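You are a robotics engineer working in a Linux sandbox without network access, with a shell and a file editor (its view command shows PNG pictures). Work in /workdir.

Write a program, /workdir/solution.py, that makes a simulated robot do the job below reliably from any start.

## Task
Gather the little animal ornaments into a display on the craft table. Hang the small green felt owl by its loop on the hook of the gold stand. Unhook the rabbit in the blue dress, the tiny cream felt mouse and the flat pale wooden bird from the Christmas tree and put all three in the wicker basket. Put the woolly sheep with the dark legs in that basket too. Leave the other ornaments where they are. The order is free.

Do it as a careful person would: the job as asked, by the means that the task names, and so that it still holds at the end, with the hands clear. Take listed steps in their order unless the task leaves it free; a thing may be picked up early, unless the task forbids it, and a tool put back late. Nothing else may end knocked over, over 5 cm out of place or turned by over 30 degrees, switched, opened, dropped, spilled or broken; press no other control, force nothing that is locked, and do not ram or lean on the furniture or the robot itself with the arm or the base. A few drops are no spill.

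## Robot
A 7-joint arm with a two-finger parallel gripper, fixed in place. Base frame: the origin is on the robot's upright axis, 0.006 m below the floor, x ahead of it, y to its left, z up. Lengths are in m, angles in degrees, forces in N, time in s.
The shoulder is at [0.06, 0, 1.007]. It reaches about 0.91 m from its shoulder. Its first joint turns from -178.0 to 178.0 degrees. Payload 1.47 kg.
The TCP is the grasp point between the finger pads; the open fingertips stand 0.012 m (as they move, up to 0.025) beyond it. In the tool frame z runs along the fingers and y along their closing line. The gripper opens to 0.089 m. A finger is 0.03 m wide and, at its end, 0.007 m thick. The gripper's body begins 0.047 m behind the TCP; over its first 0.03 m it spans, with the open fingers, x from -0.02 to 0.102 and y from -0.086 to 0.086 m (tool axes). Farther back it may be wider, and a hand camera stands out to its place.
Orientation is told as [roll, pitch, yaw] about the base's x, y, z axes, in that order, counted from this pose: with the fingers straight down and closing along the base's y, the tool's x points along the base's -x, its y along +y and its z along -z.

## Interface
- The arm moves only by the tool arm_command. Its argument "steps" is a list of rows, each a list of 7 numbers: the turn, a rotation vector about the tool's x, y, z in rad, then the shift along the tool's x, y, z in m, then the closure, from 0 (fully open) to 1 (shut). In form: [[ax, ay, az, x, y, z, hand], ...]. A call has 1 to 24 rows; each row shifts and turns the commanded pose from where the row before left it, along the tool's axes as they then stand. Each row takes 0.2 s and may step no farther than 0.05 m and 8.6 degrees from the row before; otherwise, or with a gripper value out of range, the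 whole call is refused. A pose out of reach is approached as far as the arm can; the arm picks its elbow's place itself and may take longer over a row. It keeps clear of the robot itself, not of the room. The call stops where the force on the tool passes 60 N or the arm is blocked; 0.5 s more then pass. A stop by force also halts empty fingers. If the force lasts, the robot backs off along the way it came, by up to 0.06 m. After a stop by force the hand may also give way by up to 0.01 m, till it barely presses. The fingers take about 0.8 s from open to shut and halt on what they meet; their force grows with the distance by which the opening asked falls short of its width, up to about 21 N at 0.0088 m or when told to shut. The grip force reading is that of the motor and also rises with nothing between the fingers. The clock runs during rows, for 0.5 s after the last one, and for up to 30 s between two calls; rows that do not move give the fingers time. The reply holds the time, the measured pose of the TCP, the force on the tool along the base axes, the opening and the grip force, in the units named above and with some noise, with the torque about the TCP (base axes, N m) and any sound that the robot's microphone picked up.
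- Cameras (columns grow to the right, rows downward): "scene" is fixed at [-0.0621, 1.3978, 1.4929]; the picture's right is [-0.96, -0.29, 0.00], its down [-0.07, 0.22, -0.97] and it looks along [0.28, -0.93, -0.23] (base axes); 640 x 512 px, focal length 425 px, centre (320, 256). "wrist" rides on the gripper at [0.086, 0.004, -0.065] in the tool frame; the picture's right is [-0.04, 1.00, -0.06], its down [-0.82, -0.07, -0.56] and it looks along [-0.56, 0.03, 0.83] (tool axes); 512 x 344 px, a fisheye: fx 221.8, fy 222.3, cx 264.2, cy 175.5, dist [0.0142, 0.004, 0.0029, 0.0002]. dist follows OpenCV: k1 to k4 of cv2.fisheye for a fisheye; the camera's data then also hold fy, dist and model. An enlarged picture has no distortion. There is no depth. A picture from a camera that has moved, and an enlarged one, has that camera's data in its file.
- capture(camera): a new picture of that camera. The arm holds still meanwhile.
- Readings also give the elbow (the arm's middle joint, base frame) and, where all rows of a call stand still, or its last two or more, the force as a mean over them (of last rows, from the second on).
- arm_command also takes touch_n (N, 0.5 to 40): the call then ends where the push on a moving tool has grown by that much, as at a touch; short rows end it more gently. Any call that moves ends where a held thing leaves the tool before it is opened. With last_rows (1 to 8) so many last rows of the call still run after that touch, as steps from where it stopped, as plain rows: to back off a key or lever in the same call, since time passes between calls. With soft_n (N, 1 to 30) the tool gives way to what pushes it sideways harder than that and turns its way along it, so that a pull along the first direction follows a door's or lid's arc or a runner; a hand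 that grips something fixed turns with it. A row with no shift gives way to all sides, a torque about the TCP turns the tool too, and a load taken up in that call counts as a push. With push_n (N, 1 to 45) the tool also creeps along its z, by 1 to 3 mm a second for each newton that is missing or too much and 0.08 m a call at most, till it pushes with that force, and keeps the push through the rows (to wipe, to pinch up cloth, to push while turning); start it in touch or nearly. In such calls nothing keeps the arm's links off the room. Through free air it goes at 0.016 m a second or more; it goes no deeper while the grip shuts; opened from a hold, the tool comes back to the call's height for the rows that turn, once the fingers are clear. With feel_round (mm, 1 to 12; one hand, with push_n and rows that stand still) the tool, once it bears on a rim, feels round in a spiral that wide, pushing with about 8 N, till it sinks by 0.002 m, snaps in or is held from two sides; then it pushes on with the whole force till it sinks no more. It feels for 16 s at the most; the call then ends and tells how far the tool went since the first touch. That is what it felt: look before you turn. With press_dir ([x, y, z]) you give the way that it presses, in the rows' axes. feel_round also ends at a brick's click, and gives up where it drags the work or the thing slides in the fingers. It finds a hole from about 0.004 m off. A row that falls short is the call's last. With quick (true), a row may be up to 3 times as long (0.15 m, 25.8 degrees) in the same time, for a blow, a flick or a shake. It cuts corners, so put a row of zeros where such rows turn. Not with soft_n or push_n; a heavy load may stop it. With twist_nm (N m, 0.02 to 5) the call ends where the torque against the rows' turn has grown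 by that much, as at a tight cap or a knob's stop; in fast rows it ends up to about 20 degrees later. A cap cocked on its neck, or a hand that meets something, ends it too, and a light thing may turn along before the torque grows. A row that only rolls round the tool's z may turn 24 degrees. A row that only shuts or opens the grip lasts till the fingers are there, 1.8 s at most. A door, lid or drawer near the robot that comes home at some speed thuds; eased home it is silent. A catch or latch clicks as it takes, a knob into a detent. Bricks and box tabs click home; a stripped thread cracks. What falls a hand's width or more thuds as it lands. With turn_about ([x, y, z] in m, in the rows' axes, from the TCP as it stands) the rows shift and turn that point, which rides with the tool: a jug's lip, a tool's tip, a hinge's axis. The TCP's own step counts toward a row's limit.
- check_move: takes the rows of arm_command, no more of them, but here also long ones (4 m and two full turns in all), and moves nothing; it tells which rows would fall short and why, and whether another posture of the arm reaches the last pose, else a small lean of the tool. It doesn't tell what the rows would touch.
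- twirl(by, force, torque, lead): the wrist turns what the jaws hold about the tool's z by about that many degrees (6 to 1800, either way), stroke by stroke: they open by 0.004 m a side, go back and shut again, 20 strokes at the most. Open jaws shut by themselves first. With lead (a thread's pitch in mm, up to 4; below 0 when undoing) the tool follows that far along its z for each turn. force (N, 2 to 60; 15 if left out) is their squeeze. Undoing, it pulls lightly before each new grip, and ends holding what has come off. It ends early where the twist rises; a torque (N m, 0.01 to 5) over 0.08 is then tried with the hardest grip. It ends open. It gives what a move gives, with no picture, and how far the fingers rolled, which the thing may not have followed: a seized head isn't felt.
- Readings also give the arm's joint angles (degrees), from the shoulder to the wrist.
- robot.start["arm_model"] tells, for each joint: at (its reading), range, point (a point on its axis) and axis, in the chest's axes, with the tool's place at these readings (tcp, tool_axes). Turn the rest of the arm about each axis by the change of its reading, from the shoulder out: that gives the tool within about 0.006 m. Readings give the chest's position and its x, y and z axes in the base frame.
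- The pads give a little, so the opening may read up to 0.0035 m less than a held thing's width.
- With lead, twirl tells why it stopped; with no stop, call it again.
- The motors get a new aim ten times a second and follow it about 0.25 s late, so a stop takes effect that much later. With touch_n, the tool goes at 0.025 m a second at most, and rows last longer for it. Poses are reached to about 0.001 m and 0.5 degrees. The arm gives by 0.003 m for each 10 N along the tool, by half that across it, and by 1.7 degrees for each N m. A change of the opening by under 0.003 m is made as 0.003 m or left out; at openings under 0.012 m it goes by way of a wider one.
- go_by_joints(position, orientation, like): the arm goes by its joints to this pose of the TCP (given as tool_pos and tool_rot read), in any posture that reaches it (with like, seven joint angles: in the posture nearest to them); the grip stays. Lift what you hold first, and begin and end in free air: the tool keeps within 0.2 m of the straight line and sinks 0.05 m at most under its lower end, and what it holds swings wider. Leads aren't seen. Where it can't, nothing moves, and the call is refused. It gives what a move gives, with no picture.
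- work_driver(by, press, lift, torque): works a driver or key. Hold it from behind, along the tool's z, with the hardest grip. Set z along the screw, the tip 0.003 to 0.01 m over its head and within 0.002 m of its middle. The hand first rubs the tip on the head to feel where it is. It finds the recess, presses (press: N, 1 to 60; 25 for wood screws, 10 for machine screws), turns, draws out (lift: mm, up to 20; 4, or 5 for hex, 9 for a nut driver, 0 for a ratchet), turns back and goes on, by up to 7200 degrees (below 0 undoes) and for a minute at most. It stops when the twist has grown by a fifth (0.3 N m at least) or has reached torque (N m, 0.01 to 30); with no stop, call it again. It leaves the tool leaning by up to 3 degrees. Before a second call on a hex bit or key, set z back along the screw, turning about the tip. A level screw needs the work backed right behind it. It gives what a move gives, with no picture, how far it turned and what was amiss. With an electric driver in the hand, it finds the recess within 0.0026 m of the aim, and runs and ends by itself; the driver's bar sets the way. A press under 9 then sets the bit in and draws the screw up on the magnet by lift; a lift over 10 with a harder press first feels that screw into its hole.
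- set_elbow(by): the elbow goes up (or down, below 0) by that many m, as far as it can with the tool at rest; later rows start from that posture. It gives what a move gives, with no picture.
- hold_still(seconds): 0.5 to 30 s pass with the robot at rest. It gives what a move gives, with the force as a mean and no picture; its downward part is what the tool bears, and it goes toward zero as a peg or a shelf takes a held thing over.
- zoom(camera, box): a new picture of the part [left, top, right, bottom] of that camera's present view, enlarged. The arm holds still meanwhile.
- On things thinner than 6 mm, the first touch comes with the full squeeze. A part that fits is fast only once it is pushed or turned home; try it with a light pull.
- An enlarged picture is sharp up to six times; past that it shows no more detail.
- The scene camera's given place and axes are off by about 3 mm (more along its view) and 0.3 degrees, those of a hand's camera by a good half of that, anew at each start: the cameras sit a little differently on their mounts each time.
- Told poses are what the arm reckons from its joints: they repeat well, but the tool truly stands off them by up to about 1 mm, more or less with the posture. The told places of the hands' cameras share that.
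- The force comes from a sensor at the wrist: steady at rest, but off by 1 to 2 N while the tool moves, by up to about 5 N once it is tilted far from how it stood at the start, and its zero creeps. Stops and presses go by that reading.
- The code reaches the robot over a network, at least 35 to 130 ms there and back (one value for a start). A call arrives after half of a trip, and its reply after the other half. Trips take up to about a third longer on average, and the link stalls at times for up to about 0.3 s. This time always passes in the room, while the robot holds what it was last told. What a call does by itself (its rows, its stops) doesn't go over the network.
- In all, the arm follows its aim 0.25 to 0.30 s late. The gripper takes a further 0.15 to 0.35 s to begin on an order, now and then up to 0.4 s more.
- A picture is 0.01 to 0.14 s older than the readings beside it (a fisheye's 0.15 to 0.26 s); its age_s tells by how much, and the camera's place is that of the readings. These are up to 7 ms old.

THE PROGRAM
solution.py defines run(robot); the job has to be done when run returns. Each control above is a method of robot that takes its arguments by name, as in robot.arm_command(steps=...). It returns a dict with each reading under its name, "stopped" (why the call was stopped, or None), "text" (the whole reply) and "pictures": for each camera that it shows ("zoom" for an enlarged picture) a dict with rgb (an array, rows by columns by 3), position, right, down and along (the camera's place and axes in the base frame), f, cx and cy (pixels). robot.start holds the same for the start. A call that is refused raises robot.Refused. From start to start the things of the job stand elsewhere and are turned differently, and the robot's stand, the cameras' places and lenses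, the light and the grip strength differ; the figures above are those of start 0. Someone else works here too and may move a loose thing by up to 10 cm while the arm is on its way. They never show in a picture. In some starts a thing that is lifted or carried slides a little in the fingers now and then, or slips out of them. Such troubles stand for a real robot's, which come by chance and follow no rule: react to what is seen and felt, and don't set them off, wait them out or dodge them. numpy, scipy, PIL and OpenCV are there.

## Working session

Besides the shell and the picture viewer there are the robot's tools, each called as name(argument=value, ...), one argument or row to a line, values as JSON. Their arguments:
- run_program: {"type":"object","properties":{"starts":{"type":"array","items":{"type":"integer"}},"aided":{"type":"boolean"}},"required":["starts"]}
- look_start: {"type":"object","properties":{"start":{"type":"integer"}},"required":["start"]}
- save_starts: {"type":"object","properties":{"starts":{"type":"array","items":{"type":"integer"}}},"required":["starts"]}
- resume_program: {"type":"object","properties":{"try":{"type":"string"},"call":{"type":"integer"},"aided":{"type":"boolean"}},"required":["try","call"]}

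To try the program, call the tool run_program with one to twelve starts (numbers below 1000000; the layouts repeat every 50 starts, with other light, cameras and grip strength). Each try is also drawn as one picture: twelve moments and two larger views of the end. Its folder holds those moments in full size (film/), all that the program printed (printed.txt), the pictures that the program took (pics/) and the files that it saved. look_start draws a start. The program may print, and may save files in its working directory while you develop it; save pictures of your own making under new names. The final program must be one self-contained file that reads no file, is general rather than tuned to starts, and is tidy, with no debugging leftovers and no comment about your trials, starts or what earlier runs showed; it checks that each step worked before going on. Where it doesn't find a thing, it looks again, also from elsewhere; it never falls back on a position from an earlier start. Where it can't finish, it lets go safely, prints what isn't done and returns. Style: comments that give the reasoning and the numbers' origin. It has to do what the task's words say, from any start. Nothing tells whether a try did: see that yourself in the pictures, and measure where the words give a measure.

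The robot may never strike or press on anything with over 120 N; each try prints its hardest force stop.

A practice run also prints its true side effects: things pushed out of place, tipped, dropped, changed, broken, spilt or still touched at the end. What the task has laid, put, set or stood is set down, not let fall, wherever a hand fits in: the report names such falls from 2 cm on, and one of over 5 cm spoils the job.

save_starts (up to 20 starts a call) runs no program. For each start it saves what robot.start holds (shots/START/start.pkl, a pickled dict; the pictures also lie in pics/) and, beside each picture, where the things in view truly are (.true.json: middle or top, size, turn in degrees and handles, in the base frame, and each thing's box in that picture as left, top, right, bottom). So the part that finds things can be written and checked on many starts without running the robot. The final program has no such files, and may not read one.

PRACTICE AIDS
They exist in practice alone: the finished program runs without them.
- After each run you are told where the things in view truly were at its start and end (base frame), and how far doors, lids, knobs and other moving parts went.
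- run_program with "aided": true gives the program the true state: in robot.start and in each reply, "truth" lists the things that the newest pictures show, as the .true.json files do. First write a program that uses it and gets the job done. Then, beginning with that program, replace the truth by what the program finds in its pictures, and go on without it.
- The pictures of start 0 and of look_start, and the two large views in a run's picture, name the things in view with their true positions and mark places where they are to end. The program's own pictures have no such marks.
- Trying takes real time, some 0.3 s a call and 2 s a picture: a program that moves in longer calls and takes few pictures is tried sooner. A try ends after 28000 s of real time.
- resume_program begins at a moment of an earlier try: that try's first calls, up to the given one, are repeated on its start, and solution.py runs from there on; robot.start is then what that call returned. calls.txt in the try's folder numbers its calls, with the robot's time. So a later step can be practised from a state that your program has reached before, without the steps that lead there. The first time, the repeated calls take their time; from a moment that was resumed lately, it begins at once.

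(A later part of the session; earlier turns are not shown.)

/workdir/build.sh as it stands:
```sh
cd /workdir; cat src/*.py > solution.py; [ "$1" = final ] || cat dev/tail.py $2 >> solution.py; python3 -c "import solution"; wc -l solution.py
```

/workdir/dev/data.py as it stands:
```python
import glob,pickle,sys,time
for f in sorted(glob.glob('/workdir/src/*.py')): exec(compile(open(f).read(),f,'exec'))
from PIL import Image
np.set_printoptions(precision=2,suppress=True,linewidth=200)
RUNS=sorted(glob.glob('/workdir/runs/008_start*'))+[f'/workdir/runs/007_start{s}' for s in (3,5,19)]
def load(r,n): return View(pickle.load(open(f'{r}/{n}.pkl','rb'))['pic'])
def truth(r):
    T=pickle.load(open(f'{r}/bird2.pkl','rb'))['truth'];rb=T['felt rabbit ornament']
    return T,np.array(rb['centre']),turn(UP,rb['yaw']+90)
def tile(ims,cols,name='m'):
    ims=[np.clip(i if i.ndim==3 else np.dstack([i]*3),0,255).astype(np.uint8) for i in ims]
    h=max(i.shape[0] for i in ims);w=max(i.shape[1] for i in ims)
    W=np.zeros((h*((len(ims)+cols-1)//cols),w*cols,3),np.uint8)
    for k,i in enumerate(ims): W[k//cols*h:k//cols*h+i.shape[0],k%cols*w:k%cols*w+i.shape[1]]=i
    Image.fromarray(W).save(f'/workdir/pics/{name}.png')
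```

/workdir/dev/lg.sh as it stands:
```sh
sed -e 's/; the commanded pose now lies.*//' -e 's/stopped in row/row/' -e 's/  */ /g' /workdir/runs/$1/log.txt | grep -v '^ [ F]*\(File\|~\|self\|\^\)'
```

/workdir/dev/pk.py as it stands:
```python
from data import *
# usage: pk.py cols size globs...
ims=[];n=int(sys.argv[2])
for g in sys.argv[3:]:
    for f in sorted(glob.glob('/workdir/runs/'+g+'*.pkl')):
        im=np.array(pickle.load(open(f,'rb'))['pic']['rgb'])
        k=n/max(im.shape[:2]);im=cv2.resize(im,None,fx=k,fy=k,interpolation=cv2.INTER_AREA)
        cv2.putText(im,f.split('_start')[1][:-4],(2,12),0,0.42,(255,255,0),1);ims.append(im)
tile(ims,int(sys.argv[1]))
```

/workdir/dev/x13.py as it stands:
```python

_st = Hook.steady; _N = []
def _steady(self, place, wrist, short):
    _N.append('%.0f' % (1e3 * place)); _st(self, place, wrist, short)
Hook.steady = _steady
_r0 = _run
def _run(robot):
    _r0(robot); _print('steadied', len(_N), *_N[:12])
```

```bash
cd /workdir; for r in 092 093; do sh dev/lg.sh ${r}_start465 | grep -E "fit:sheep/2|shove|PRINT|pick_up|take" | cut -c1-150 | head -22; done
```

```text
 FIT Lying fit:sheep/2 likeness=0.7 middle=[0.394 0.616 0.765] yaw=122.89 origin=[0.386 0.634 0.765]
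19 pick_up:1402 t159 [0.394 0.616 0.887] [ 72 55 -23 52 19 75 57] [0.1 0.1 0. ] 0.0775 0.1
21 pick_up:1408 t163 [0.395 0.616 0.817] [ 71 61 -21 51 20 71 56] [0.1 0. 0.2] 0.0775 0.2
22 pick_up:1410 t166 [0.394 0.616 0.768] [ 71 64 -20 53 20 66 56] [0.1 0. 1.1] 0.0775 0.4 row 13: TOUCH
23 pick_up:1416 t167 [0.394 0.616 0.778] [ 71 63 -20 53 20 66 56] [ 0.3 -0.2 0. ] 0.0775 0.1
24 take:808 t169 [0.395 0.615 0.781] [ 71 63 -20 53 20 67 56] [-1. -3.2 5.4] 0.0407 21.5
25 take:809 t170 [0.395 0.616 0.782] [ 71 63 -20 53 20 67 56] [ 0.1 -2.5 5.8] 0.0331 23.5
26 pick_up:1419 t171 [0.395 0.616 0.812] [ 71 61 -20 52 19 70 56] [ 0.1 -0.2 0. ] 0.0329 22.3
27 pick_up:1419 t173 [0.394 0.616 0.887] [ 72 54 -21 52 17 74 58] [0.1 0. 0. ] 0.0329 22.4
PRINT The sheep: it slipped from the fingers.
 FIT Lying fit:sheep/2 likeness=0.72 middle=[0.397 0.675 0.765] yaw=118.41 origin=[0.39 0.694 0.765]
19 pick_up:1402 t227 [0.397 0.675 0.897] [ 84 58 -34 53 13 59 69] [0.6 0.2 0.6] 0.0775 0.1
21 pick_up:1408 t232 [0.398 0.674 0.825] [ 83 64 -32 53 13 55 70] [ 0.3 -0.1 0.6] 0.0775 0.0
22 pick_up:1410 t234 [0.397 0.675 0.777] [ 82 68 -31 53 13 51 71] [ 0.4 -0.3 1.5] 0.0775 0.1 row 12: TOUCH
23 pick_up:1416 t235 [0.397 0.675 0.783] [ 82 68 -31 53 13 51 71] [ 0.4 -0.1 0.6] 0.0775 0.0
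24 take:808 t238 [0.397 0.675 0.787] [ 82 68 -31 53 13 52 71] [-0.3 -2.4 5.7] 0.0384 21.6
25 take:809 t239 [0.397 0.675 0.787] [ 82 67 -31 54 13 51 71] [-0.1 -2.2 5.6] 0.034 23.3
26 pick_up:1419 t240 [0.397 0.674 0.821] [ 83 65 -31 52 12 55 70] [ 0.4 -0.1 0.1] 0.034 22.7
27 pick_up:1419 t242 [0.398 0.674 0.898] [ 83 58 -32 52 11 60 70] [ 0.6 -0.2 0.3] 0.0324 26.6
```

```bash
cd /workdir; sh dev/lg.sh 092_start465 | grep -v FIT | sed -n '/^27 /,$p' | cut -c1-190 | head -14; cp -r src dev/src_v11; sh build.sh dev dev/x13.py
```

```text
27 pick_up:1419 t173 [0.394 0.616 0.887] [ 72 54 -21 52 17 74 58] [0.1 0. 0. ] 0.0329 22.4
28 lay_in_basket:1429 t176 [0.263 0.577 0.911] [ 79 29 -11 88 6 61 1] [ 0.3 -0.1 0.1] 0.0329 22.4
29 lay_in_basket:1429 t178 [0.154 0.514 0.934] [ 67 6 6 120 29 47 -83] [0.1 0.1 0. ] 0.0069 2.1 heard: thud row 10: the held thing left the tool; the commanded pose is now the measured one
30 lay_in_basket:1429 t180 [0.154 0.514 0.934] [ 67 6 6 120 29 47 -83] [ 0.1 0. -0.2] 0.0 22.7
PRINT The sheep: it slipped from the fingers.
31 lay_in_basket:1429 t181 [0.154 0.514 0.934] [ 67 6 6 120 29 47 -83] [ 0.1 0. -0.2] 0.0 22.1
33 lay_in_basket:1432 t184 [0.154 0.515 0.885] [ 66 10 7 123 32 41 -88] [ 0. -0.2 -0.1] 0.0 22.7
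34 lay_in_basket:1434 t189 [0.155 0.515 0.787] [ 64 22 11 124 39 28 -97] [ 0.1 -0.2 -0.1] 0.0 22.0 row 22: TOUCH
35 lay_in_basket:1442 t190 [0.154 0.515 0.79 ] [ 64 22 11 124 39 28 -97] [ 0.1 -0.2 -0.1] 0.0 22.7
36 lay_in_basket:1443 t192 [0.154 0.515 0.79 ] [ 64 22 11 124 38 28 -96] [ 0.1 -0.2 0. ] 0.02 0.1
37 lay_in_basket:1443 t193 [0.154 0.515 0.79 ] [ 64 22 11 124 38 28 -96] [ 0. -0.3 -0.2] 0.0407 0.0
38 lay_in_basket:1443 t195 [0.154 0.515 0.79 ] [ 64 22 11 124 38 28 -96] [ 0.1 -0.3 0. ] 0.0607 0.1
39 lay_in_basket:1449 t197 [0.154 0.514 0.885] [ 64 10 10 123 32 40 -87] [ 0.2 0. -0.3] 0.0607 0.1
40 lay_in_basket:1449 t199 [0.154 0.515 0.935] [ 63 6 10 120 29 47 -83] [ 0.1 -0.3 0. ] 0.0607 0.1
1725 solution.py
```

run_program(
  starts=[465,470,475,476,477,478,479,500,501,502,503,504],
)

```text
start 465: the program ran to its end; ended at 269 s after 154 calls; force stops 0; side effects: bird wood is still touched; picture: runs/094_start465/film.png
truly, at the start (base frame, m): felt owl ornament middle [0.431, 0.313, 0.765], turned 46.0 degrees; display stand hook top [0.553, 0.463, 1.054], turned -117.0 degrees; wooden bird ornament middle [0.568, -0.226, 1.382], turned -45.0 degrees; wicker basket middle [0.152, 0.501, 0.799], turned 50.0 degrees; felt rabbit ornament middle [0.626, -0.288, 1.581], turned -45.0 degrees; felt mouse ornament middle [0.603, -0.209, 1.509], turned -45.0 degrees; felt sheep ornament middle [0.366, 0.208, 0.764], turned 47.0 degrees; large lace bow middle [0.477, -0.328, 1.118], turned -45.0 degrees; teal paper honeycomb ball middle [0.732, -0.006, 1.294], turned -45.0 degrees; large ribbon bow middle [0.5, -0.407, 1.23], turned -45.0 degrees; pink paper honeycomb drop middle [0.537, -0.4, 1.055], turned -45.0 degrees;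 knitted skate ornament middle [0.564, -0.456, 1.317], turned -45.0 degrees; mint bauble middle [0.689, -0.169, 1.576], turned -45.0 degrees; bauble middle [0.744, 0.156, 1.035], turned -45.0 degrees; large bead garland middle [0.692, -0.42, 1.214]
truly, at the end (base frame, m): felt owl ornament middle [0.431, 0.313, 0.765], turned 46.0 degrees; display stand hook top [0.553, 0.463, 1.054], turned -117.0 degrees; wooden bird ornament middle [0.359, 0.271, 1.389], turned 45.0 degrees; wicker basket middle [0.152, 0.502, 0.799], turned 50.0 degrees; felt rabbit ornament middle [0.626, -0.288, 1.581], turned -45.0 degrees; felt mouse ornament middle [0.152, 0.544, 0.772], turned -170.0 degrees; felt sheep ornament middle [0.106, 0.52, 0.772], turned -44.0 degrees
truly, parts that move: green fold-out ornament cover turns from 0 (shut) to 355 (open) degrees: -0 at the start, -0 to -0 on the way, -0 at the end; brown fold-out ornament cover turns from 0 (shut) to 355 (open) degrees: 354.8 at the start, 354.8 to 354.8 on the way, 354.8 at the end
The bird: go_by_joints was refused: it found no way there; nothing moved.
On the way back: go_by_joints was refused: it found no way there; nothing moved.
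On the way back: go_by_joints was refused: it found no way there; nothing moved.
On the way back: go_by_joints was refused: it found no way there; nothing moved.
Stopped: the arm could not get back over the table.
Not done: the bird, the rabbit, the owl.
steadied 0

start 470: the program ran to its end; ended at 478 s after 269 calls; force stops 0; side effects: none; picture: runs/094_start470/film.png
truly, at the start (base frame, m): felt owl ornament middle [0.422, 0.373, 0.764], turned 44.0 degrees; display stand hook top [0.535, 0.528, 1.053], turned -126.0 degrees; wicker basket middle [0.214, 0.467, 0.798], turned 127.0 degrees; felt rabbit ornament middle [0.575, -0.239, 1.581], turned -49.0 degrees; felt mouse ornament middle [0.558, -0.159, 1.509], turned -49.0 degrees; felt sheep ornament middle [0.349, 0.273, 0.763], turned 43.0 degrees; large lace bow middle [0.423, -0.269, 1.117], turned -49.0 degrees; large ribbon bow middle [0.44, -0.349, 1.23], turned -49.0 degrees; teal paper honeycomb ball middle [0.7, 0.034, 1.294], turned -49.0 degrees; pink paper honeycomb drop middle [0.479, -0.345, 1.055], turned -49.0 degrees; knitted skate ornament middle [0.501, -0.402, 1.316], turned -49.0 degrees
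truly, at the end (base frame, m): felt owl ornament middle [0.528, 0.535, 1.014], turned 171.0 degrees; display stand hook top [0.536, 0.53, 1.053], turned -127.0 degrees; wooden bird ornament middle [0.137, 0.498, 0.767], turned -23.0 degrees; wicker basket middle [0.214, 0.468, 0.798], turned 127.0 degrees; felt rabbit ornament middle [0.217, 0.452, 0.787], turned 65.0 degrees; felt mouse ornament middle [0.2, 0.429, 0.771], turned -87.0 degrees; felt sheep ornament middle [0.248, 0.479, 0.771], turned 121.0 degrees
truly, parts that move: green fold-out ornament cover turns from 0 (shut) to 355 (open) degrees: -0 at the start, -0 to -0 on the way, -0 at the end
All five animals are in their places.
steadied 0

start 475: the program ran to its end; ended at 590 s after 368 calls; force stops 0; side effects: none; picture: runs/094_start475/film.png
truly, at the start (base frame, m): felt owl ornament middle [0.368, 0.422, 0.783], turned 45.0 degrees; display stand hook top [0.484, 0.604, 1.072], turned -121.0 degrees; wooden bird ornament middle [0.502, -0.117, 1.401], turned -46.0 degrees; wicker basket middle [0.033, 0.644, 0.818], turned -44.0 degrees; felt rabbit ornament middle [0.56, -0.179, 1.6], turned -46.0 degrees; felt mouse ornament middle [0.538, -0.1, 1.528], turned -45.0 degrees; felt sheep ornament middle [0.302, 0.318, 0.783], turned 48.0 degrees; large lace bow middle [0.411, -0.219, 1.137], turned -46.0 degrees; large ribbon bow middle [0.433, -0.298, 1.249], turned -46.0 degrees; teal paper honeycomb ball middle [0.667, 0.101, 1.313], turned -46.0 degrees; pink paper honeycomb drop middle [0.471, -0.291, 1.074], turned -46.0 degrees; knitted skate ornament middle [0.497, -0.347, 1.335], turned -46.0 degrees
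truly, at the end (base frame, m): felt owl ornament middle [0.471, 0.607, 1.033], turned -177.0 degrees; display stand hook top [0.478, 0.603, 1.072], turned -118.0 degrees; wooden bird ornament middle [0.081, 0.559, 0.786], turned 158.0 degrees; wicker basket middle [0.033, 0.644, 0.818], turned -44.0 degrees; felt rabbit ornament middle [0.02, 0.653, 0.807], turned -165.0 degrees; felt mouse ornament middle [0.082, 0.639, 0.791], turned 114.0 degrees; felt sheep ornament middle [0.032, 0.657, 0.79], turned -35.0 degrees
truly, parts that move: brown fold-out ornament cover turns from 0 (shut) to 355 (open) degrees: 354.8 at the start, 354.8 to 354.8 on the way, 354.8 at the end; right table drawer slides from 0 (shut) to 320 (open) mm: 0 at the start, 0 to 0 on the way, 0 at the end; green fold-out ornament cover turns from 0 (shut) to 355 (open) degrees: -0 at the start, -0 to -0 on the way, -0 at the end
The owl: the loop did not go over the hook.
All five animals are in their places.
steadied 0

start 476: the program ran to its end; ended at 472 s after 267 calls; force stops 0; side effects: none; picture: runs/094_start476/film.png
truly, at the start (base frame, m): felt owl ornament middle [0.547, -0.026, 0.782], turned 0.0 degrees; display stand hook top [0.737, 0.015, 1.071], turned -165.0 degrees; wooden bird ornament middle [0.249, -0.494, 1.4], turned -92.0 degrees; wicker basket middle [0.49, 0.18, 0.818], turned 92.0 degrees; felt rabbit ornament middle [0.243, -0.579, 1.599], turned -92.0 degrees; felt mouse ornament middle [0.285, -0.509, 1.527], turned -92.0 degrees; felt sheep ornament middle [0.42, -0.049, 0.782], turned 8.0 degrees
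truly, at the end (base frame, m): felt owl ornament middle [0.734, 0.024, 1.032], turned 134.0 degrees; display stand hook top [0.737, 0.015, 1.071], turned -166.0 degrees; wooden bird ornament middle [0.518, 0.26, 0.785], turned -96.0 degrees; wicker basket middle [0.491, 0.18, 0.818], turned 92.0 degrees; felt rabbit ornament middle [0.483, 0.146, 0.801], turned 18.0 degrees; felt mouse ornament middle [0.516, 0.138, 0.79], turned 45.0 degrees; felt sheep ornament middle [0.528, 0.175, 0.79], turned 91.0 degrees
truly, parts that move: right table drawer slides from 0 (shut) to 320 (open) mm: 0 at the start, 0 to 0 on the way, 0 at the end; green fold-out ornament cover turns from 0 (shut) to 355 (open) degrees: -0 at the start, -0 to -0 on the way, -0 at the end; brown fold-out ornament cover turns from 0 (shut) to 355 (open) degrees: 354.8 at the start, 354.8 to 354.8 on the way, 354.8 at the end
All five animals are in their places.
steadied 0

start 477: the program ran to its end; ended at 468 s after 268 calls; force stops 0; side effects: none; picture: runs/094_start477/film.png
truly, at the start (base frame, m): felt owl ornament middle [0.401, 0.483, 0.782], turned 52.0 degrees; display stand hook top [0.529, 0.654, 1.071], turned -131.0 degrees; wicker basket middle [0.076, 0.669, 0.817], turned 124.0 degrees; felt rabbit ornament middle [0.644, -0.1, 1.598], turned -41.0 degrees; felt sheep ornament middle [0.342, 0.372, 0.781], turned 55.0 degrees; large lace bow middle [0.498, -0.152, 1.135], turned -41.0 degrees; large ribbon bow middle [0.527, -0.229, 1.247], turned -41.0 degrees; pink paper honeycomb drop middle [0.564, -0.219, 1.072], turned -41.0 degrees; knitted skate ornament middle [0.595, -0.273, 1.334], turned -41.0 degrees; teal paper honeycomb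 ball middle [0.727, 0.188, 1.311], turned -41.0 degrees
truly, at the end (base frame, m): felt owl ornament middle [0.522, 0.66, 1.032], turned 171.0 degrees; display stand hook top [0.529, 0.654, 1.071], turned -131.0 degrees; wooden bird ornament middle [0.091, 0.587, 0.784], turned 108.0 degrees; wicker basket middle [0.076, 0.669, 0.817], turned 124.0 degrees; felt rabbit ornament middle [0.066, 0.689, 0.803], turned -173.0 degrees; felt mouse ornament middle [0.121, 0.652, 0.789], turned 113.0 degrees; felt sheep ornament middle [0.065, 0.673, 0.789], turned -40.0 degrees
truly, parts that move: green fold-out ornament cover turns from 0 (shut) to 355 (open) degrees: -0 at the start, -0 to -0 on the way, -0 at the end; brown fold-out ornament cover turns from 0 (shut) to 355 (open) degrees: 354.8 at the start, 354.8 to 354.8 on the way, 354.8 at the end
All five animals are in their places.
steadied 0

start 478: the program ran to its end; ended at 479 s after 271 calls; force stops 0; side effects: none; picture: runs/094_start478/film.png
truly, at the start (base frame, m): felt owl ornament middle [0.405, 0.353, 0.78], turned 42.0 degrees; display stand hook top [0.559, 0.507, 1.068], turned -132.0 degrees; wooden bird ornament middle [0.511, -0.193, 1.397], turned -49.0 degrees; wicker basket middle [0.206, 0.423, 0.816], turned 130.0 degrees; felt rabbit ornament middle [0.566, -0.258, 1.596], turned -49.0 degrees; felt mouse ornament middle [0.548, -0.178, 1.524], turned -48.0 degrees; felt sheep ornament middle [0.334, 0.252, 0.779], turned 44.0 degrees; large lace bow middle [0.415, -0.289, 1.133], turned -49.0 degrees; large ribbon bow middle [0.433, -0.37, 1.245], turned -49.0 degrees; teal paper honeycomb ball middle [0.687, 0.017, 1.309], turned -49.0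 degrees; pink paper honeycomb drop middle [0.471, -0.364, 1.07], turned -49.0 degrees; knitted skate ornament middle [0.494, -0.422, 1.331], turned -49.0 degrees
truly, at the end (base frame, m): felt owl ornament middle [0.554, 0.511, 1.029], turned 168.0 degrees; display stand hook top [0.558, 0.507, 1.068], turned -132.0 degrees; wooden bird ornament middle [0.169, 0.458, 0.783], turned 32.0 degrees; wicker basket middle [0.207, 0.425, 0.816], turned 130.0 degrees; felt rabbit ornament middle [0.208, 0.41, 0.804], turned 71.0 degrees; felt mouse ornament middle [0.196, 0.394, 0.787], turned -84.0 degrees; felt sheep ornament middle [0.239, 0.442, 0.787], turned 125.0 degrees
truly, parts that move: green fold-out ornament cover turns from 0 (shut) to 355 (open) degrees: -0 at the start, -0 to -0 on the way, -0 at the end; brown fold-out ornament cover turns from 0 (shut) to 355 (open) degrees: 354.8 at the start, 354.8 to 354.8 on the way, 354.8 at the end
All five animals are in their places.
steadied 0

start 479: the program ran to its end; ended at 465 s after 269 calls; force stops 0; side effects: none; picture: runs/094_start479/film.png
truly, at the start (base frame, m): felt owl ornament middle [0.41, 0.422, 0.783], turned 50.0 degrees; display stand hook top [0.531, 0.599, 1.072], turned -128.0 degrees; wooden bird ornament middle [0.585, -0.106, 1.401], turned -41.0 degrees; wicker basket middle [0.146, 0.565, 0.819], turned -75.0 degrees; felt rabbit ornament middle [0.648, -0.164, 1.6], turned -41.0 degrees; felt mouse ornament middle [0.619, -0.087, 1.528], turned -41.0 degrees; felt sheep ornament middle [0.349, 0.308, 0.783], turned 57.0 degrees; large lace bow middle [0.502, -0.215, 1.136], turned -41.0 degrees; large ribbon bow middle [0.53, -0.292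, 1.249], turned -41.0 degrees; pink paper honeycomb drop middle [0.567, -0.282, 1.074], turned -41.0 degrees; teal paper honeycomb ball middle [0.733, 0.124, 1.313], turned -41.0 degrees
truly, at the end (base frame, m): felt owl ornament middle [0.524, 0.605, 1.033], turned 174.0 degrees; display stand hook top [0.531, 0.599, 1.072], turned -128.0 degrees; wooden bird ornament middle [0.137, 0.489, 0.786], turned 84.0 degrees; wicker basket middle [0.147, 0.565, 0.819], turned -75.0 degrees; felt rabbit ornament middle [0.132, 0.591, 0.794], turned -12.0 degrees; felt mouse ornament middle [0.104, 0.612, 0.787], turned -85.0 degrees; felt sheep ornament middle [0.183, 0.559, 0.79], turned 115.0 degrees
truly, parts that move: green fold-out ornament cover turns from 0 (shut) to 355 (open) degrees: -0 at the start, -0 to -0 on the way, -0 at the end; brown fold-out ornament cover turns from 0 (shut) to 355 (open) degrees: 354.8 at the start, 354.8 to 354.8 on the way, 354.8 at the end
All five animals are in their places.
steadied 0

start 500: the program ran to its end; ended at 464 s after 269 calls; force stops 0; side effects: none; picture: runs/094_start500/film.png
truly, at the start (base frame, m): felt owl ornament middle [0.328, 0.458, 0.779], turned 52.0 degrees; display stand hook top [0.444, 0.634, 1.068], turned -121.0 degrees; wooden bird ornament middle [0.522, -0.063, 1.397], turned -39.0 degrees; wicker basket middle [0.071, 0.564, 0.814], turned 137.0 degrees; felt rabbit ornament middle [0.587, -0.119, 1.596], turned -39.0 degrees; felt mouse ornament middle [0.556, -0.043, 1.524], turned -39.0 degrees; felt sheep ornament middle [0.275, 0.346, 0.779], turned 54.0 degrees; large lace bow middle [0.443, -0.175, 1.133], turned -39.0 degrees; large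 ribbon bow middle [0.474, -0.251, 1.245], turned -39.0 degrees; teal paper honeycomb ball middle [0.662, 0.172, 1.309], turned -39.0 degrees; pink paper honeycomb drop middle [0.511, -0.239, 1.07], turned -39.0 degrees; knitted skate ornament middle [0.543, -0.292, 1.331], turned -39.0 degrees
truly, at the end (base frame, m): felt owl ornament middle [0.436, 0.64, 1.029], turned 177.0 degrees; display stand hook top [0.444, 0.634, 1.068], turned -121.0 degrees; wooden bird ornament middle [0.009, 0.621, 0.806], turned -7.0 degrees; wicker basket middle [0.075, 0.571, 0.814], turned 137.0 degrees; felt rabbit ornament middle [0.074, 0.551, 0.794], turned 30.0 degrees; felt mouse ornament middle [0.124, 0.559, 0.787], turned 118.0 degrees; felt sheep ornament middle [0.085, 0.605, 0.786], turned -75.0 degrees
truly, parts that move: green fold-out ornament cover turns from 0 (shut) to 355 (open) degrees: -0 at the start, -0 to -0 on the way, -0 at the end; brown fold-out ornament cover turns from 0 (shut) to 355 (open) degrees: 354.8 at the start, 354.8 to 354.8 on the way, 354.8 at the end
All five animals are in their places.
steadied 0

start 501: the program ran to its end; ended at 600 s after 362 calls; force stops 0; side effects: none; picture: runs/094_start501/film.png
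truly, at the start (base frame, m): felt owl ornament middle [0.468, 0.384, 0.77], turned 44.0 degrees; display stand hook top [0.575, 0.567, 1.058], turned -122.0 degrees; wicker basket middle [0.232, 0.564, 0.805], turned -59.0 degrees; felt rabbit ornament middle [0.643, -0.223, 1.586], turned -47.0 degrees; felt mouse ornament middle [0.623, -0.143, 1.514], turned -47.0 degrees; felt sheep ornament middle [0.4, 0.281, 0.769], turned 45.0 degrees; large lace bow middle [0.492, -0.258, 1.123], turned -47.0 degrees; large ribbon bow middle [0.512, -0.338, 1.235], turned -47.0 degrees; pink paper honeycomb drop middle [0.55, -0.332, 1.06], turned -47.0 degrees; teal paper honeycomb ball middle [0.758, 0.054, 1.299], turned -47.0 degrees
truly, at the end (base frame, m): felt owl ornament middle [0.561, 0.566, 1.019], turned -180.0 degrees; display stand hook top [0.57, 0.561, 1.058], turned -117.0 degrees; wooden bird ornament middle [0.165, 0.606, 0.772], turned -29.0 degrees; wicker basket middle [0.232, 0.565, 0.805], turned -59.0 degrees; felt rabbit ornament middle [0.238, 0.544, 0.793], turned 62.0 degrees; felt mouse ornament middle [0.222, 0.542, 0.777], turned -85.0 degrees; felt sheep ornament middle [0.264, 0.581, 0.777], turned 121.0 degrees
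truly, parts that move: green fold-out ornament cover turns from 0 (shut) to 355 (open) degrees: -0 at the start, -0 to -0 on the way, -0 at the end; brown fold-out ornament cover turns from 0 (shut) to 355 (open) degrees: 354.8 at the start, 354.8 to 354.8 on the way, 354.8 at the end
The owl: the loop did not go over the hook.
All five animals are in their places.
steadied 0

start 502: the program ran to its end; ended at 447 s after 267 calls; force stops 0; side effects: none; picture: runs/094_start502/film.png
truly, at the start (base frame, m): felt owl ornament middle [0.392, 0.319, 0.782], turned 46.0 degrees; display stand hook top [0.502, 0.495, 1.071], turned -152.0 degrees; wicker basket middle [0.162, 0.462, 0.817], turned -10.0 degrees; felt rabbit ornament middle [0.591, -0.28, 1.598], turned -45.0 degrees; felt mouse ornament middle [0.568, -0.202, 1.526], turned -45.0 degrees; felt sheep ornament middle [0.327, 0.213, 0.781], turned 48.0 degrees; large lace bow middle [0.442, -0.322, 1.135], turned -45.0 degrees; teal paper honeycomb ball middle [0.695, 0.002, 1.311], turned -45.0 degrees; large ribbon bow middle [0.465, -0.401, 1.247], turned -45.0 degrees; pink paper honeycomb drop middle [0.503, -0.393, 1.072], turned -45.0 degrees
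truly, at the end (base frame, m): felt owl ornament middle [0.497, 0.503, 1.032], turned 154.0 degrees; display stand hook top [0.502, 0.496, 1.071], turned -152.0 degrees; wooden bird ornament middle [0.181, 0.473, 0.785], turned -125.0 degrees; wicker basket middle [0.163, 0.466, 0.817], turned -11.0 degrees; felt rabbit ornament middle [0.153, 0.468, 0.797], turned -93.0 degrees; felt mouse ornament middle [0.149, 0.496, 0.79], turned 167.0 degrees; felt sheep ornament middle [0.24, 0.483, 0.791], turned -13.0 degrees
truly, parts that move: green fold-out ornament cover turns from 0 (shut) to 355 (open) degrees: -0 at the start, -0 to -0 on the way, -0 at the end; brown fold-out ornament cover turns from 0 (shut) to 355 (open) degrees: 354.8 at the start, 354.8 to 354.8 on the way, 354.8 at the end
The sheep: it slipped from the fingers.
All five animals are in their places.
steadied 0

start 503: the program ran to its end; ended at 479 s after 272 calls; force stops 0; side effects: none; picture: runs/094_start503/film.png
truly, at the start (base frame, m): felt owl ornament middle [0.522, 0.016, 0.772], turned 5.0 degrees; display stand hook top [0.719, 0.054, 1.061], turned -158.0 degrees; wooden bird ornament middle [0.265, -0.476, 1.39], turned -87.0 degrees; wicker basket middle [0.461, 0.336, 0.807], turned -65.0 degrees; felt rabbit ornament middle [0.268, -0.561, 1.589], turned -87.0 degrees; felt mouse ornament middle [0.303, -0.487, 1.517], turned -87.0 degrees; felt sheep ornament middle [0.397, -0.017, 0.771], turned 13.0 degrees
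truly, at the end (base frame, m): felt owl ornament middle [0.715, 0.063, 1.022], turned 144.0 degrees; display stand hook top [0.719, 0.054, 1.061], turned -158.0 degrees; wooden bird ornament middle [0.437, 0.361, 0.774], turned 150.0 degrees; wicker basket middle [0.463, 0.334, 0.807], turned -65.0 degrees; felt rabbit ornament middle [0.458, 0.358, 0.791], turned -143.0 degrees; felt mouse ornament middle [0.484, 0.358, 0.779], turned 109.0 degrees; felt sheep ornament middle [0.504, 0.339, 0.779], turned 142.0 degrees
truly, parts that move: green fold-out ornament cover turns from 0 (shut) to 355 (open) degrees: -0 at the start, -0 to -0 on the way, -0 at the end; brown fold-out ornament cover turns from 0 (shut) to 355 (open) degrees: 354.8 at the start, 354.8 to 354.8 on the way, 354.8 at the end
All five animals are in their places.
steadied 0

start 504: the program ran to its end; ended at 472 s after 268 calls; force stops 0; side effects: none; picture: runs/094_start504/film.png
truly, at the start (base frame, m): felt owl ornament middle [0.536, 0.016, 0.783], turned 2.0 degrees; display stand hook top [0.754, 0.037, 1.072], turned -177.0 degrees; wooden bird ornament middle [0.259, -0.466, 1.401], turned -89.0 degrees; wicker basket middle [0.524, 0.333, 0.817], turned 80.0 degrees; felt rabbit ornament middle [0.258, -0.551, 1.6], turned -89.0 degrees; felt mouse ornament middle [0.296, -0.479, 1.528], turned -89.0 degrees; felt sheep ornament middle [0.416, -0.014, 0.782], turned 4.0 degrees
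truly, at the end (base frame, m): felt owl ornament middle [0.752, 0.046, 1.033], turned 124.0 degrees; display stand hook top [0.753, 0.038, 1.072], turned -176.0 degrees; wooden bird ornament middle [0.513, 0.249, 0.809], turned 88.0 degrees; wicker basket middle [0.524, 0.333, 0.817], turned 80.0 degrees; felt rabbit ornament middle [0.535, 0.356, 0.813], turned -161.0 degrees; felt mouse ornament middle [0.477, 0.294, 0.79], turned 69.0 degrees; felt sheep ornament middle [0.561, 0.342, 0.79], turned 89.0 degrees
truly, parts that move: green fold-out ornament cover turns from 0 (shut) to 355 (open) degrees: -0 at the start, -0 to -0 on the way, -0 at the end; brown fold-out ornament cover turns from 0 (shut) to 355 (open) degrees: 354.8 at the start, 354.8 to 354.8 on the way, 354.8 at the end
All five animals are in their places.
steadied 0
```

```bash
cd /workdir; sh dev/lg.sh 094_start465 | grep -v FIT | grep -v draw | tail -30 | head -22 | cut -c1-120; for s in 475 501; do echo; sh dev/lg.sh 094_start$s | grep -E "Stand|measured|thread|caught|PRINT" | cut -c1-125 | awk '!/thread:107[5-9]/' | head -24; done
```

```text
108 lay_in_basket:1449 t179 [0.171 0.522 0.939] [ 52 8 19 117 27 49 -86] [ 0.2 -0.2 0. ] 0.0288 0.1
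109 lay_in_basket:1450 t180 [0.171 0.522 0.939] [ 52 8 19 117 27 49 -86] [ 0.2 -0.2 -0.1] 0.0 22.8
110 look_at_basket:1305 t182 [0.111 0.466 1.016] [ 50 -9 19 124 40 62 -33] [ 0. -0.1 -0.3] 0.0888 0.0
112 to_table:1218 t200 [0.292 0.35 1.22 ] [ 39 -4 16 78 1 105 -1] [0.2 0. 0. ] 0.0888 0.1
113 untwist:834 t201 [0.291 0.351 1.22 ] [ 39 -4 16 78 1 106 -1] [ 0.1 -0.1 0. ] 0.0888 0.0
114 pass_gate:1201 t205 [0.366 0.187 1.499] [ 29 -46 1 110 3 35 -2] [ 1.8 -0.3 1.1] 0.0888 0.0
115 face_tree:1207 t208 [ 0.343 -0.126 1.51 ] [-14 -56 -4 120 -17 26 12] [ 1.4 -0.3 0.9] 0.0888 0.0
116 look_at_hanging:1510 t217 [ 0.441 -0.143 1.349] [-12 -50 -11 137 -80 9 72] [ 1.2 -0.2 0.9] 0.0888 0.1
117 look_at_hanging:1510 t221 [ 0.477 -0.148 1.289] [ -11 -43 -10 136 -113 12 106] [ 1.3 -0.2 1. ] 0.0888 0.0
119 look_at_hanging:1510 t225 [ 0.454 -0.201 1.351] [ -18 -36 -20 122 -109 -15 98] [ 1.5 -0.3 1. ] 0.0888 0.0
121 look_at_hanging:1510 t229 [ 0.428 -0.258 1.29 ] [ 14 -48 -53 126 -118 -14 82] [ 1.5 -0.3 1.3] 0.0888 0.0
123 unhook:1544 t231 [ 0.478 -0.189 1.363] [ -31 -32 -8 119 -106 -16 102] [ 1.5 -0.3 1. ] 0.0547 0.1
124 unhook:1546 t232 [ 0.478 -0.189 1.363] [ -31 -32 -8 119 -106 -15 102] [ 1.5 -0.3 0.8] 0.0547 0.0
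125 unhook:1548 t236 [ 0.56 -0.224 1.363] [ 1 -19 -29 105 -114 -5 105] [ 1.2 -0.2 1.1] 0.0547 0.0
126 take:808 t238 [ 0.56 -0.223 1.364] [ 1 -19 -29 105 -114 -5 105] [1.4 1.1 2. ] 0.0048 26.4
127 take:809 t240 [ 0.56 -0.223 1.364] [ 1 -19 -29 105 -114 -5 105] [1.5 1.2 2.2] 0.0048 26.7
128 unhook:1552 t241 [ 0.561 -0.224 1.376] [ -12 -17 -20 104 -106 -9 100] [ 1.3 -0.6 0.6] 0.0048 26.4
144 unflip:829 t258 [ 0.471 -0.224 1.375] [-108 -57 35 111 -106 -27 145] [ 0.5 -0.5 0.8] 0.0048 26.4
145 face_tree:1207 t260 [ 0.332 -0.148 1.511] [ -92 -34 5 81 -111 -66 138] [ 1.4 -0.6 1. ] 0.0048 25.9
146 pass_gate:1201 t263 [0.367 0.189 1.501] [-72 -27 25 60 -97 -84 146] [ 1.8 -0.4 1. ] 0.0048 26.0
147 to_table:1218 t266 [0.348 0.253 1.388] [-106 -13 117 28 -153 -95 169] [ 1.2 -0.3 0.7] 0.0048 26.1 out of reach, appr
PRINT The bird: go_by_joints was refused: it found no way there; nothing moved.

 FIT Stand score=0.94 foot=[0.518 0.586 0.769] yaw=148.52 out=[-0.853 0.522 0. ] tip=[0.453 0.626 1.075] bend=[0.462 0.62 1.0
 FIT Loop measured knot=[0.425 0.63 1.064] seen=[0.577 0.747]
 FIT Loop measured knot=[0.472 0.614 1.048] seen=[0.546 0.513]
254 thread:1083 t431 [0.458 0.61 1.021] [ 70 36 -15 109 1 -46 9] [0.5 0.2 0.6] 0.0156 27.7
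255 thread:1083 t432 [0.446 0.618 1.028] [ 72 36 -16 109 4 -46 7] [0.5 0.3 0.8] 0.0156 28.0
256 thread:1083 t433 [0.432 0.626 1.026] [ 74 36 -16 110 7 -45 5] [0.5 0.3 0.6] 0.0156 27.8
257 thread:1083 t435 [0.421 0.622 1.035] [ 70 33 -14 112 -2 -46 8] [0.3 0.4 0.5] 0.0156 28.3
 FIT Loop measured knot=[0.425 0.632 1.063] seen=[0.624 0.731]
 FIT Loop measured knot=[0.471 0.61 1.048] seen=[0.5 0.519]
267 thread:1083 t443 [0.456 0.61 1.021] [ 71 36 -16 110 2 -46 8] [0.6 0.3 0.5] 0.0156 28.2
268 thread:1083 t444 [0.445 0.618 1.028] [ 73 36 -16 110 4 -45 7] [0.5 0.2 0.5] 0.0156 28.3
269 thread:1083 t445 [0.432 0.625 1.027] [ 75 36 -17 110 7 -45 5] [0.3 0.5 0.4] 0.0156 28.0
270 thread:1083 t446 [0.421 0.622 1.035] [ 71 33 -14 112 -2 -46 9] [0.6 0.2 0.6] 0.0156 27.4
 FIT Loop measured knot=[0.424 0.632 1.064] seen=[0.654 0.753]
 FIT Loop measured knot=[0.472 0.612 1.047] seen=[0.525 0.527]
280 thread:1083 t454 [0.457 0.61 1.02 ] [ 71 36 -16 110 4 -47 7] [0.5 0.4 0.7] 0.0156 27.9
281 thread:1083 t455 [0.445 0.618 1.029] [ 73 36 -16 109 6 -46 6] [0.6 0.2 0.4] 0.0156 28.1
282 thread:1083 t456 [0.432 0.626 1.027] [ 77 36 -18 109 9 -45 5] [0.2 0.5 0.4] 0.0156 27.9
283 thread:1083 t457 [0.42 0.622 1.036] [ 72 33 -15 112 -2 -46 10] [0.3 0.5 0.6] 0.0156 28.2
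PRINT The owl: the loop did not go over the hook.
 FIT Stand score=0.95 foot=[0.515 0.585 0.767] yaw=153.83 out=[-0.897 0.441 0. ] tip=[0.447 0.619 1.073] bend=[0.456 0.614 1.
 FIT Loop measured knot=[0.418 0.624 1.054] seen=[0.536 0.665]
340 thread:1083 t551 [0.439 0.609 1.031] [ 63 33 -7 112 -4 -47 6] [0.3 0.1 0.7] 0.0156 27.8
341 thread:1083 t552 [0.425 0.617 1.031] [ 65 33 -7 112 -1 -47 4] [0.2 0.4 0.6] 0.0156 27.7

 FIT Stand score=0.91 foot=[0.614 0.544 0.754] yaw=146.63 out=[-0.835 0.55 0. ] tip=[0.551 0.586 1.06 ] bend=[0.56 0.58 1.052
 FIT Loop measured knot=[0.529 0.593 1.049] seen=[0.818 0.738]
 FIT Loop measured knot=[0.57 0.573 1.028] seen=[0.583 0.806]
256 thread:1083 t451 [0.551 0.566 1.007] [ 30 42 20 103 -13 -44 -5] [-0.1 0.1 -0.5] 0.0156 20.6
257 thread:1083 t452 [0.537 0.574 1.011] [ 33 41 19 104 -9 -44 -7] [-0.3 -0.3 -0.3] 0.0156 21.4
258 thread:1083 t453 [0.523 0.582 1.012] [ 35 40 19 105 -6 -45 -8] [-0.1 -0.5 -0.3] 0.0156 20.7
259 thread:1083 t454 [0.517 0.582 1.02 ] [ 36 39 18 106 -4 -46 -9] [-0.3 0.2 -0.6] 0.0156 21.3
 FIT Loop measured knot=[0.528 0.596 1.047] seen=[0.808 0.784]
 FIT Loop measured knot=[0.567 0.573 1.031] seen=[0.531 0.855]
269 thread:1083 t461 [0.548 0.563 1.009] [ 27 42 21 103 -19 -43 -2] [-0.2 -0.2 -0.3] 0.0156 21.2
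270 thread:1083 t462 [0.536 0.571 1.014] [ 29 41 21 105 -16 -43 -4] [-0.1 -0.4 -0.4] 0.0156 21.0
271 thread:1083 t463 [0.524 0.58 1.014] [ 32 41 21 105 -13 -44 -5] [-0.2 0. -0.5] 0.0156 20.6
272 thread:1083 t464 [0.516 0.582 1.02 ] [ 36 39 19 106 -4 -45 -9] [-0.4 -0.1 -0.3] 0.0156 20.8
 FIT Loop measured knot=[0.529 0.596 1.047] seen=[0.788 0.868]
 FIT Loop measured knot=[0.566 0.573 1.033] seen=[0.523 0.799]
282 thread:1083 t472 [0.548 0.563 1.008] [ 29 42 20 104 -15 -44 -4] [ 0. -0.3 -0.3] 0.0156 20.6
283 thread:1083 t473 [0.535 0.571 1.015] [ 31 40 20 105 -11 -44 -6] [-0.4 -0.3 -0.4] 0.0156 20.8
284 thread:1083 t474 [0.521 0.581 1.014] [ 34 40 20 106 -8 -44 -7] [-0.4 -0.1 -0.4] 0.0156 21.1
285 thread:1083 t475 [0.517 0.582 1.021] [ 36 39 19 106 -4 -46 -9] [ 0. -0.2 -0.3] 0.0156 21.3
PRINT The owl: the loop did not go over the hook.
 FIT Stand score=0.86 foot=[0.608 0.541 0.757] yaw=152.73 out=[-0.889 0.458 0. ] tip=[0.54 0.576 1.063] bend=[0.55 0.571 1.05
 FIT Loop measured knot=[0.517 0.586 1.043] seen=[0.585 0.944]
 FIT Loop measured knot=[0.56 0.564 1.036] seen=[0.528 0.914]
346 caught:1098 t570 [0.551 0.551 1.014] [ 37 39 8 106 -15 -46 4] [-0.6 -0.3 -0.7] 0.0156 20.5
```

```bash
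cd /workdir; for s in 475 501; do echo; sh dev/lg.sh 094_start$s | sed -n '/^24[2-3] /,/^256 /p' | cut -c1-135; done; cd dev; python3 pk.py 5 380 '094_start475/24[4-9]*' '094_start475/25[0-4]*'  '094_start501/24[4-9]*' '094_start501/25[0-5]*' '094_start501/26*'
```

```text
242 approach:1063 t418 [0.362 0.482 1.034] [ 72 13 -15 146 -1 -60 4] [0.5 0.5 0.7] 0.0156 27.6
243 approach:1065 t419 [0.38 0.555 1.046] [ 75 21 -17 131 0 -52 6] [0.4 0.3 0.9] 0.0156 27.7
244 approach:1067 t423 [0.422 0.621 1.035] [ 72 33 -15 112 -1 -46 9] [0.3 0.3 0.5] 0.0156 28.4
 FIT Loop measured knot=[0.425 0.63 1.064] seen=[0.577 0.747]
247 thread:1077 t425 [0.432 0.626 1.026] [ 74 36 -16 109 6 -45 6] [0.2 0.3 0.6] 0.0156 28.2
248 thread:1077 t427 [0.446 0.618 1.027] [ 72 36 -16 109 4 -46 7] [0.2 0.4 0.3] 0.0156 28.0
249 thread:1077 t428 [0.458 0.611 1.021] [ 70 36 -16 109 1 -46 9] [0.5 0.2 0.7] 0.0156 27.7
250 thread:1077 t430 [0.468 0.604 1.019] [ 68 37 -16 109 0 -47 9] [0.3 1. 0.3] 0.0156 27.9
 FIT Loop measured knot=[0.472 0.614 1.048] seen=[0.546 0.513]
254 thread:1083 t431 [0.458 0.61 1.021] [ 70 36 -15 109 1 -46 9] [0.5 0.2 0.6] 0.0156 27.7
255 thread:1083 t432 [0.446 0.618 1.028] [ 72 36 -16 109 4 -46 7] [0.5 0.3 0.8] 0.0156 28.0
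256 thread:1083 t433 [0.432 0.626 1.026] [ 74 36 -16 110 7 -45 5] [0.5 0.3 0.6] 0.0156 27.8

242 approach:1060 t435 [0.407 0.413 0.915] [ 22 11 30 117 -8 44 6] [ 0.2 -0.3 -0.5] 0.0156 21.4
243 raise_elbow:823 t436 [0.407 0.413 0.915] [ 22 11 30 117 -8 44 6] [-0.1 -0.2 -0.4] 0.0156 21.1 out of reach, approached as far as th
244 approach:1063 t439 [0.438 0.452 1.021] [ 33 18 19 141 2 -61 -7] [-0.1 -0.5 -0.3] 0.0156 20.7
245 approach:1065 t440 [0.472 0.517 1.032] [ 32 26 19 126 -5 -52 -6] [-0.2 -0.4 -0.4] 0.0156 20.8
246 approach:1067 t444 [0.517 0.581 1.02 ] [ 36 38 18 106 -4 -45 -9] [-0.3 -0.5 -0.6] 0.0156 20.9
 FIT Loop measured knot=[0.529 0.593 1.049] seen=[0.818 0.738]
249 thread:1077 t446 [0.523 0.583 1.012] [ 35 40 19 105 -6 -45 -8] [-0.3 -0.1 -0.5] 0.0156 21.1
250 thread:1077 t447 [0.536 0.574 1.012] [ 33 41 19 104 -9 -44 -7] [-0.1 0.1 -0.3] 0.0156 20.8
251 thread:1077 t449 [0.55 0.567 1.007] [ 30 42 20 103 -13 -44 -5] [ 0.1 -0.3 -0.7] 0.0156 20.8
252 thread:1077 t450 [0.558 0.559 1.003] [ 29 43 20 103 -14 -44 -5] [ 0. -0.1 -0.2] 0.0156 20.3
 FIT Loop measured knot=[0.57 0.573 1.028] seen=[0.583 0.806]
256 thread:1083 t451 [0.551 0.566 1.007] [ 30 42 20 103 -13 -44 -5] [-0.1 0.1 -0.5] 0.0156 20.6
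```

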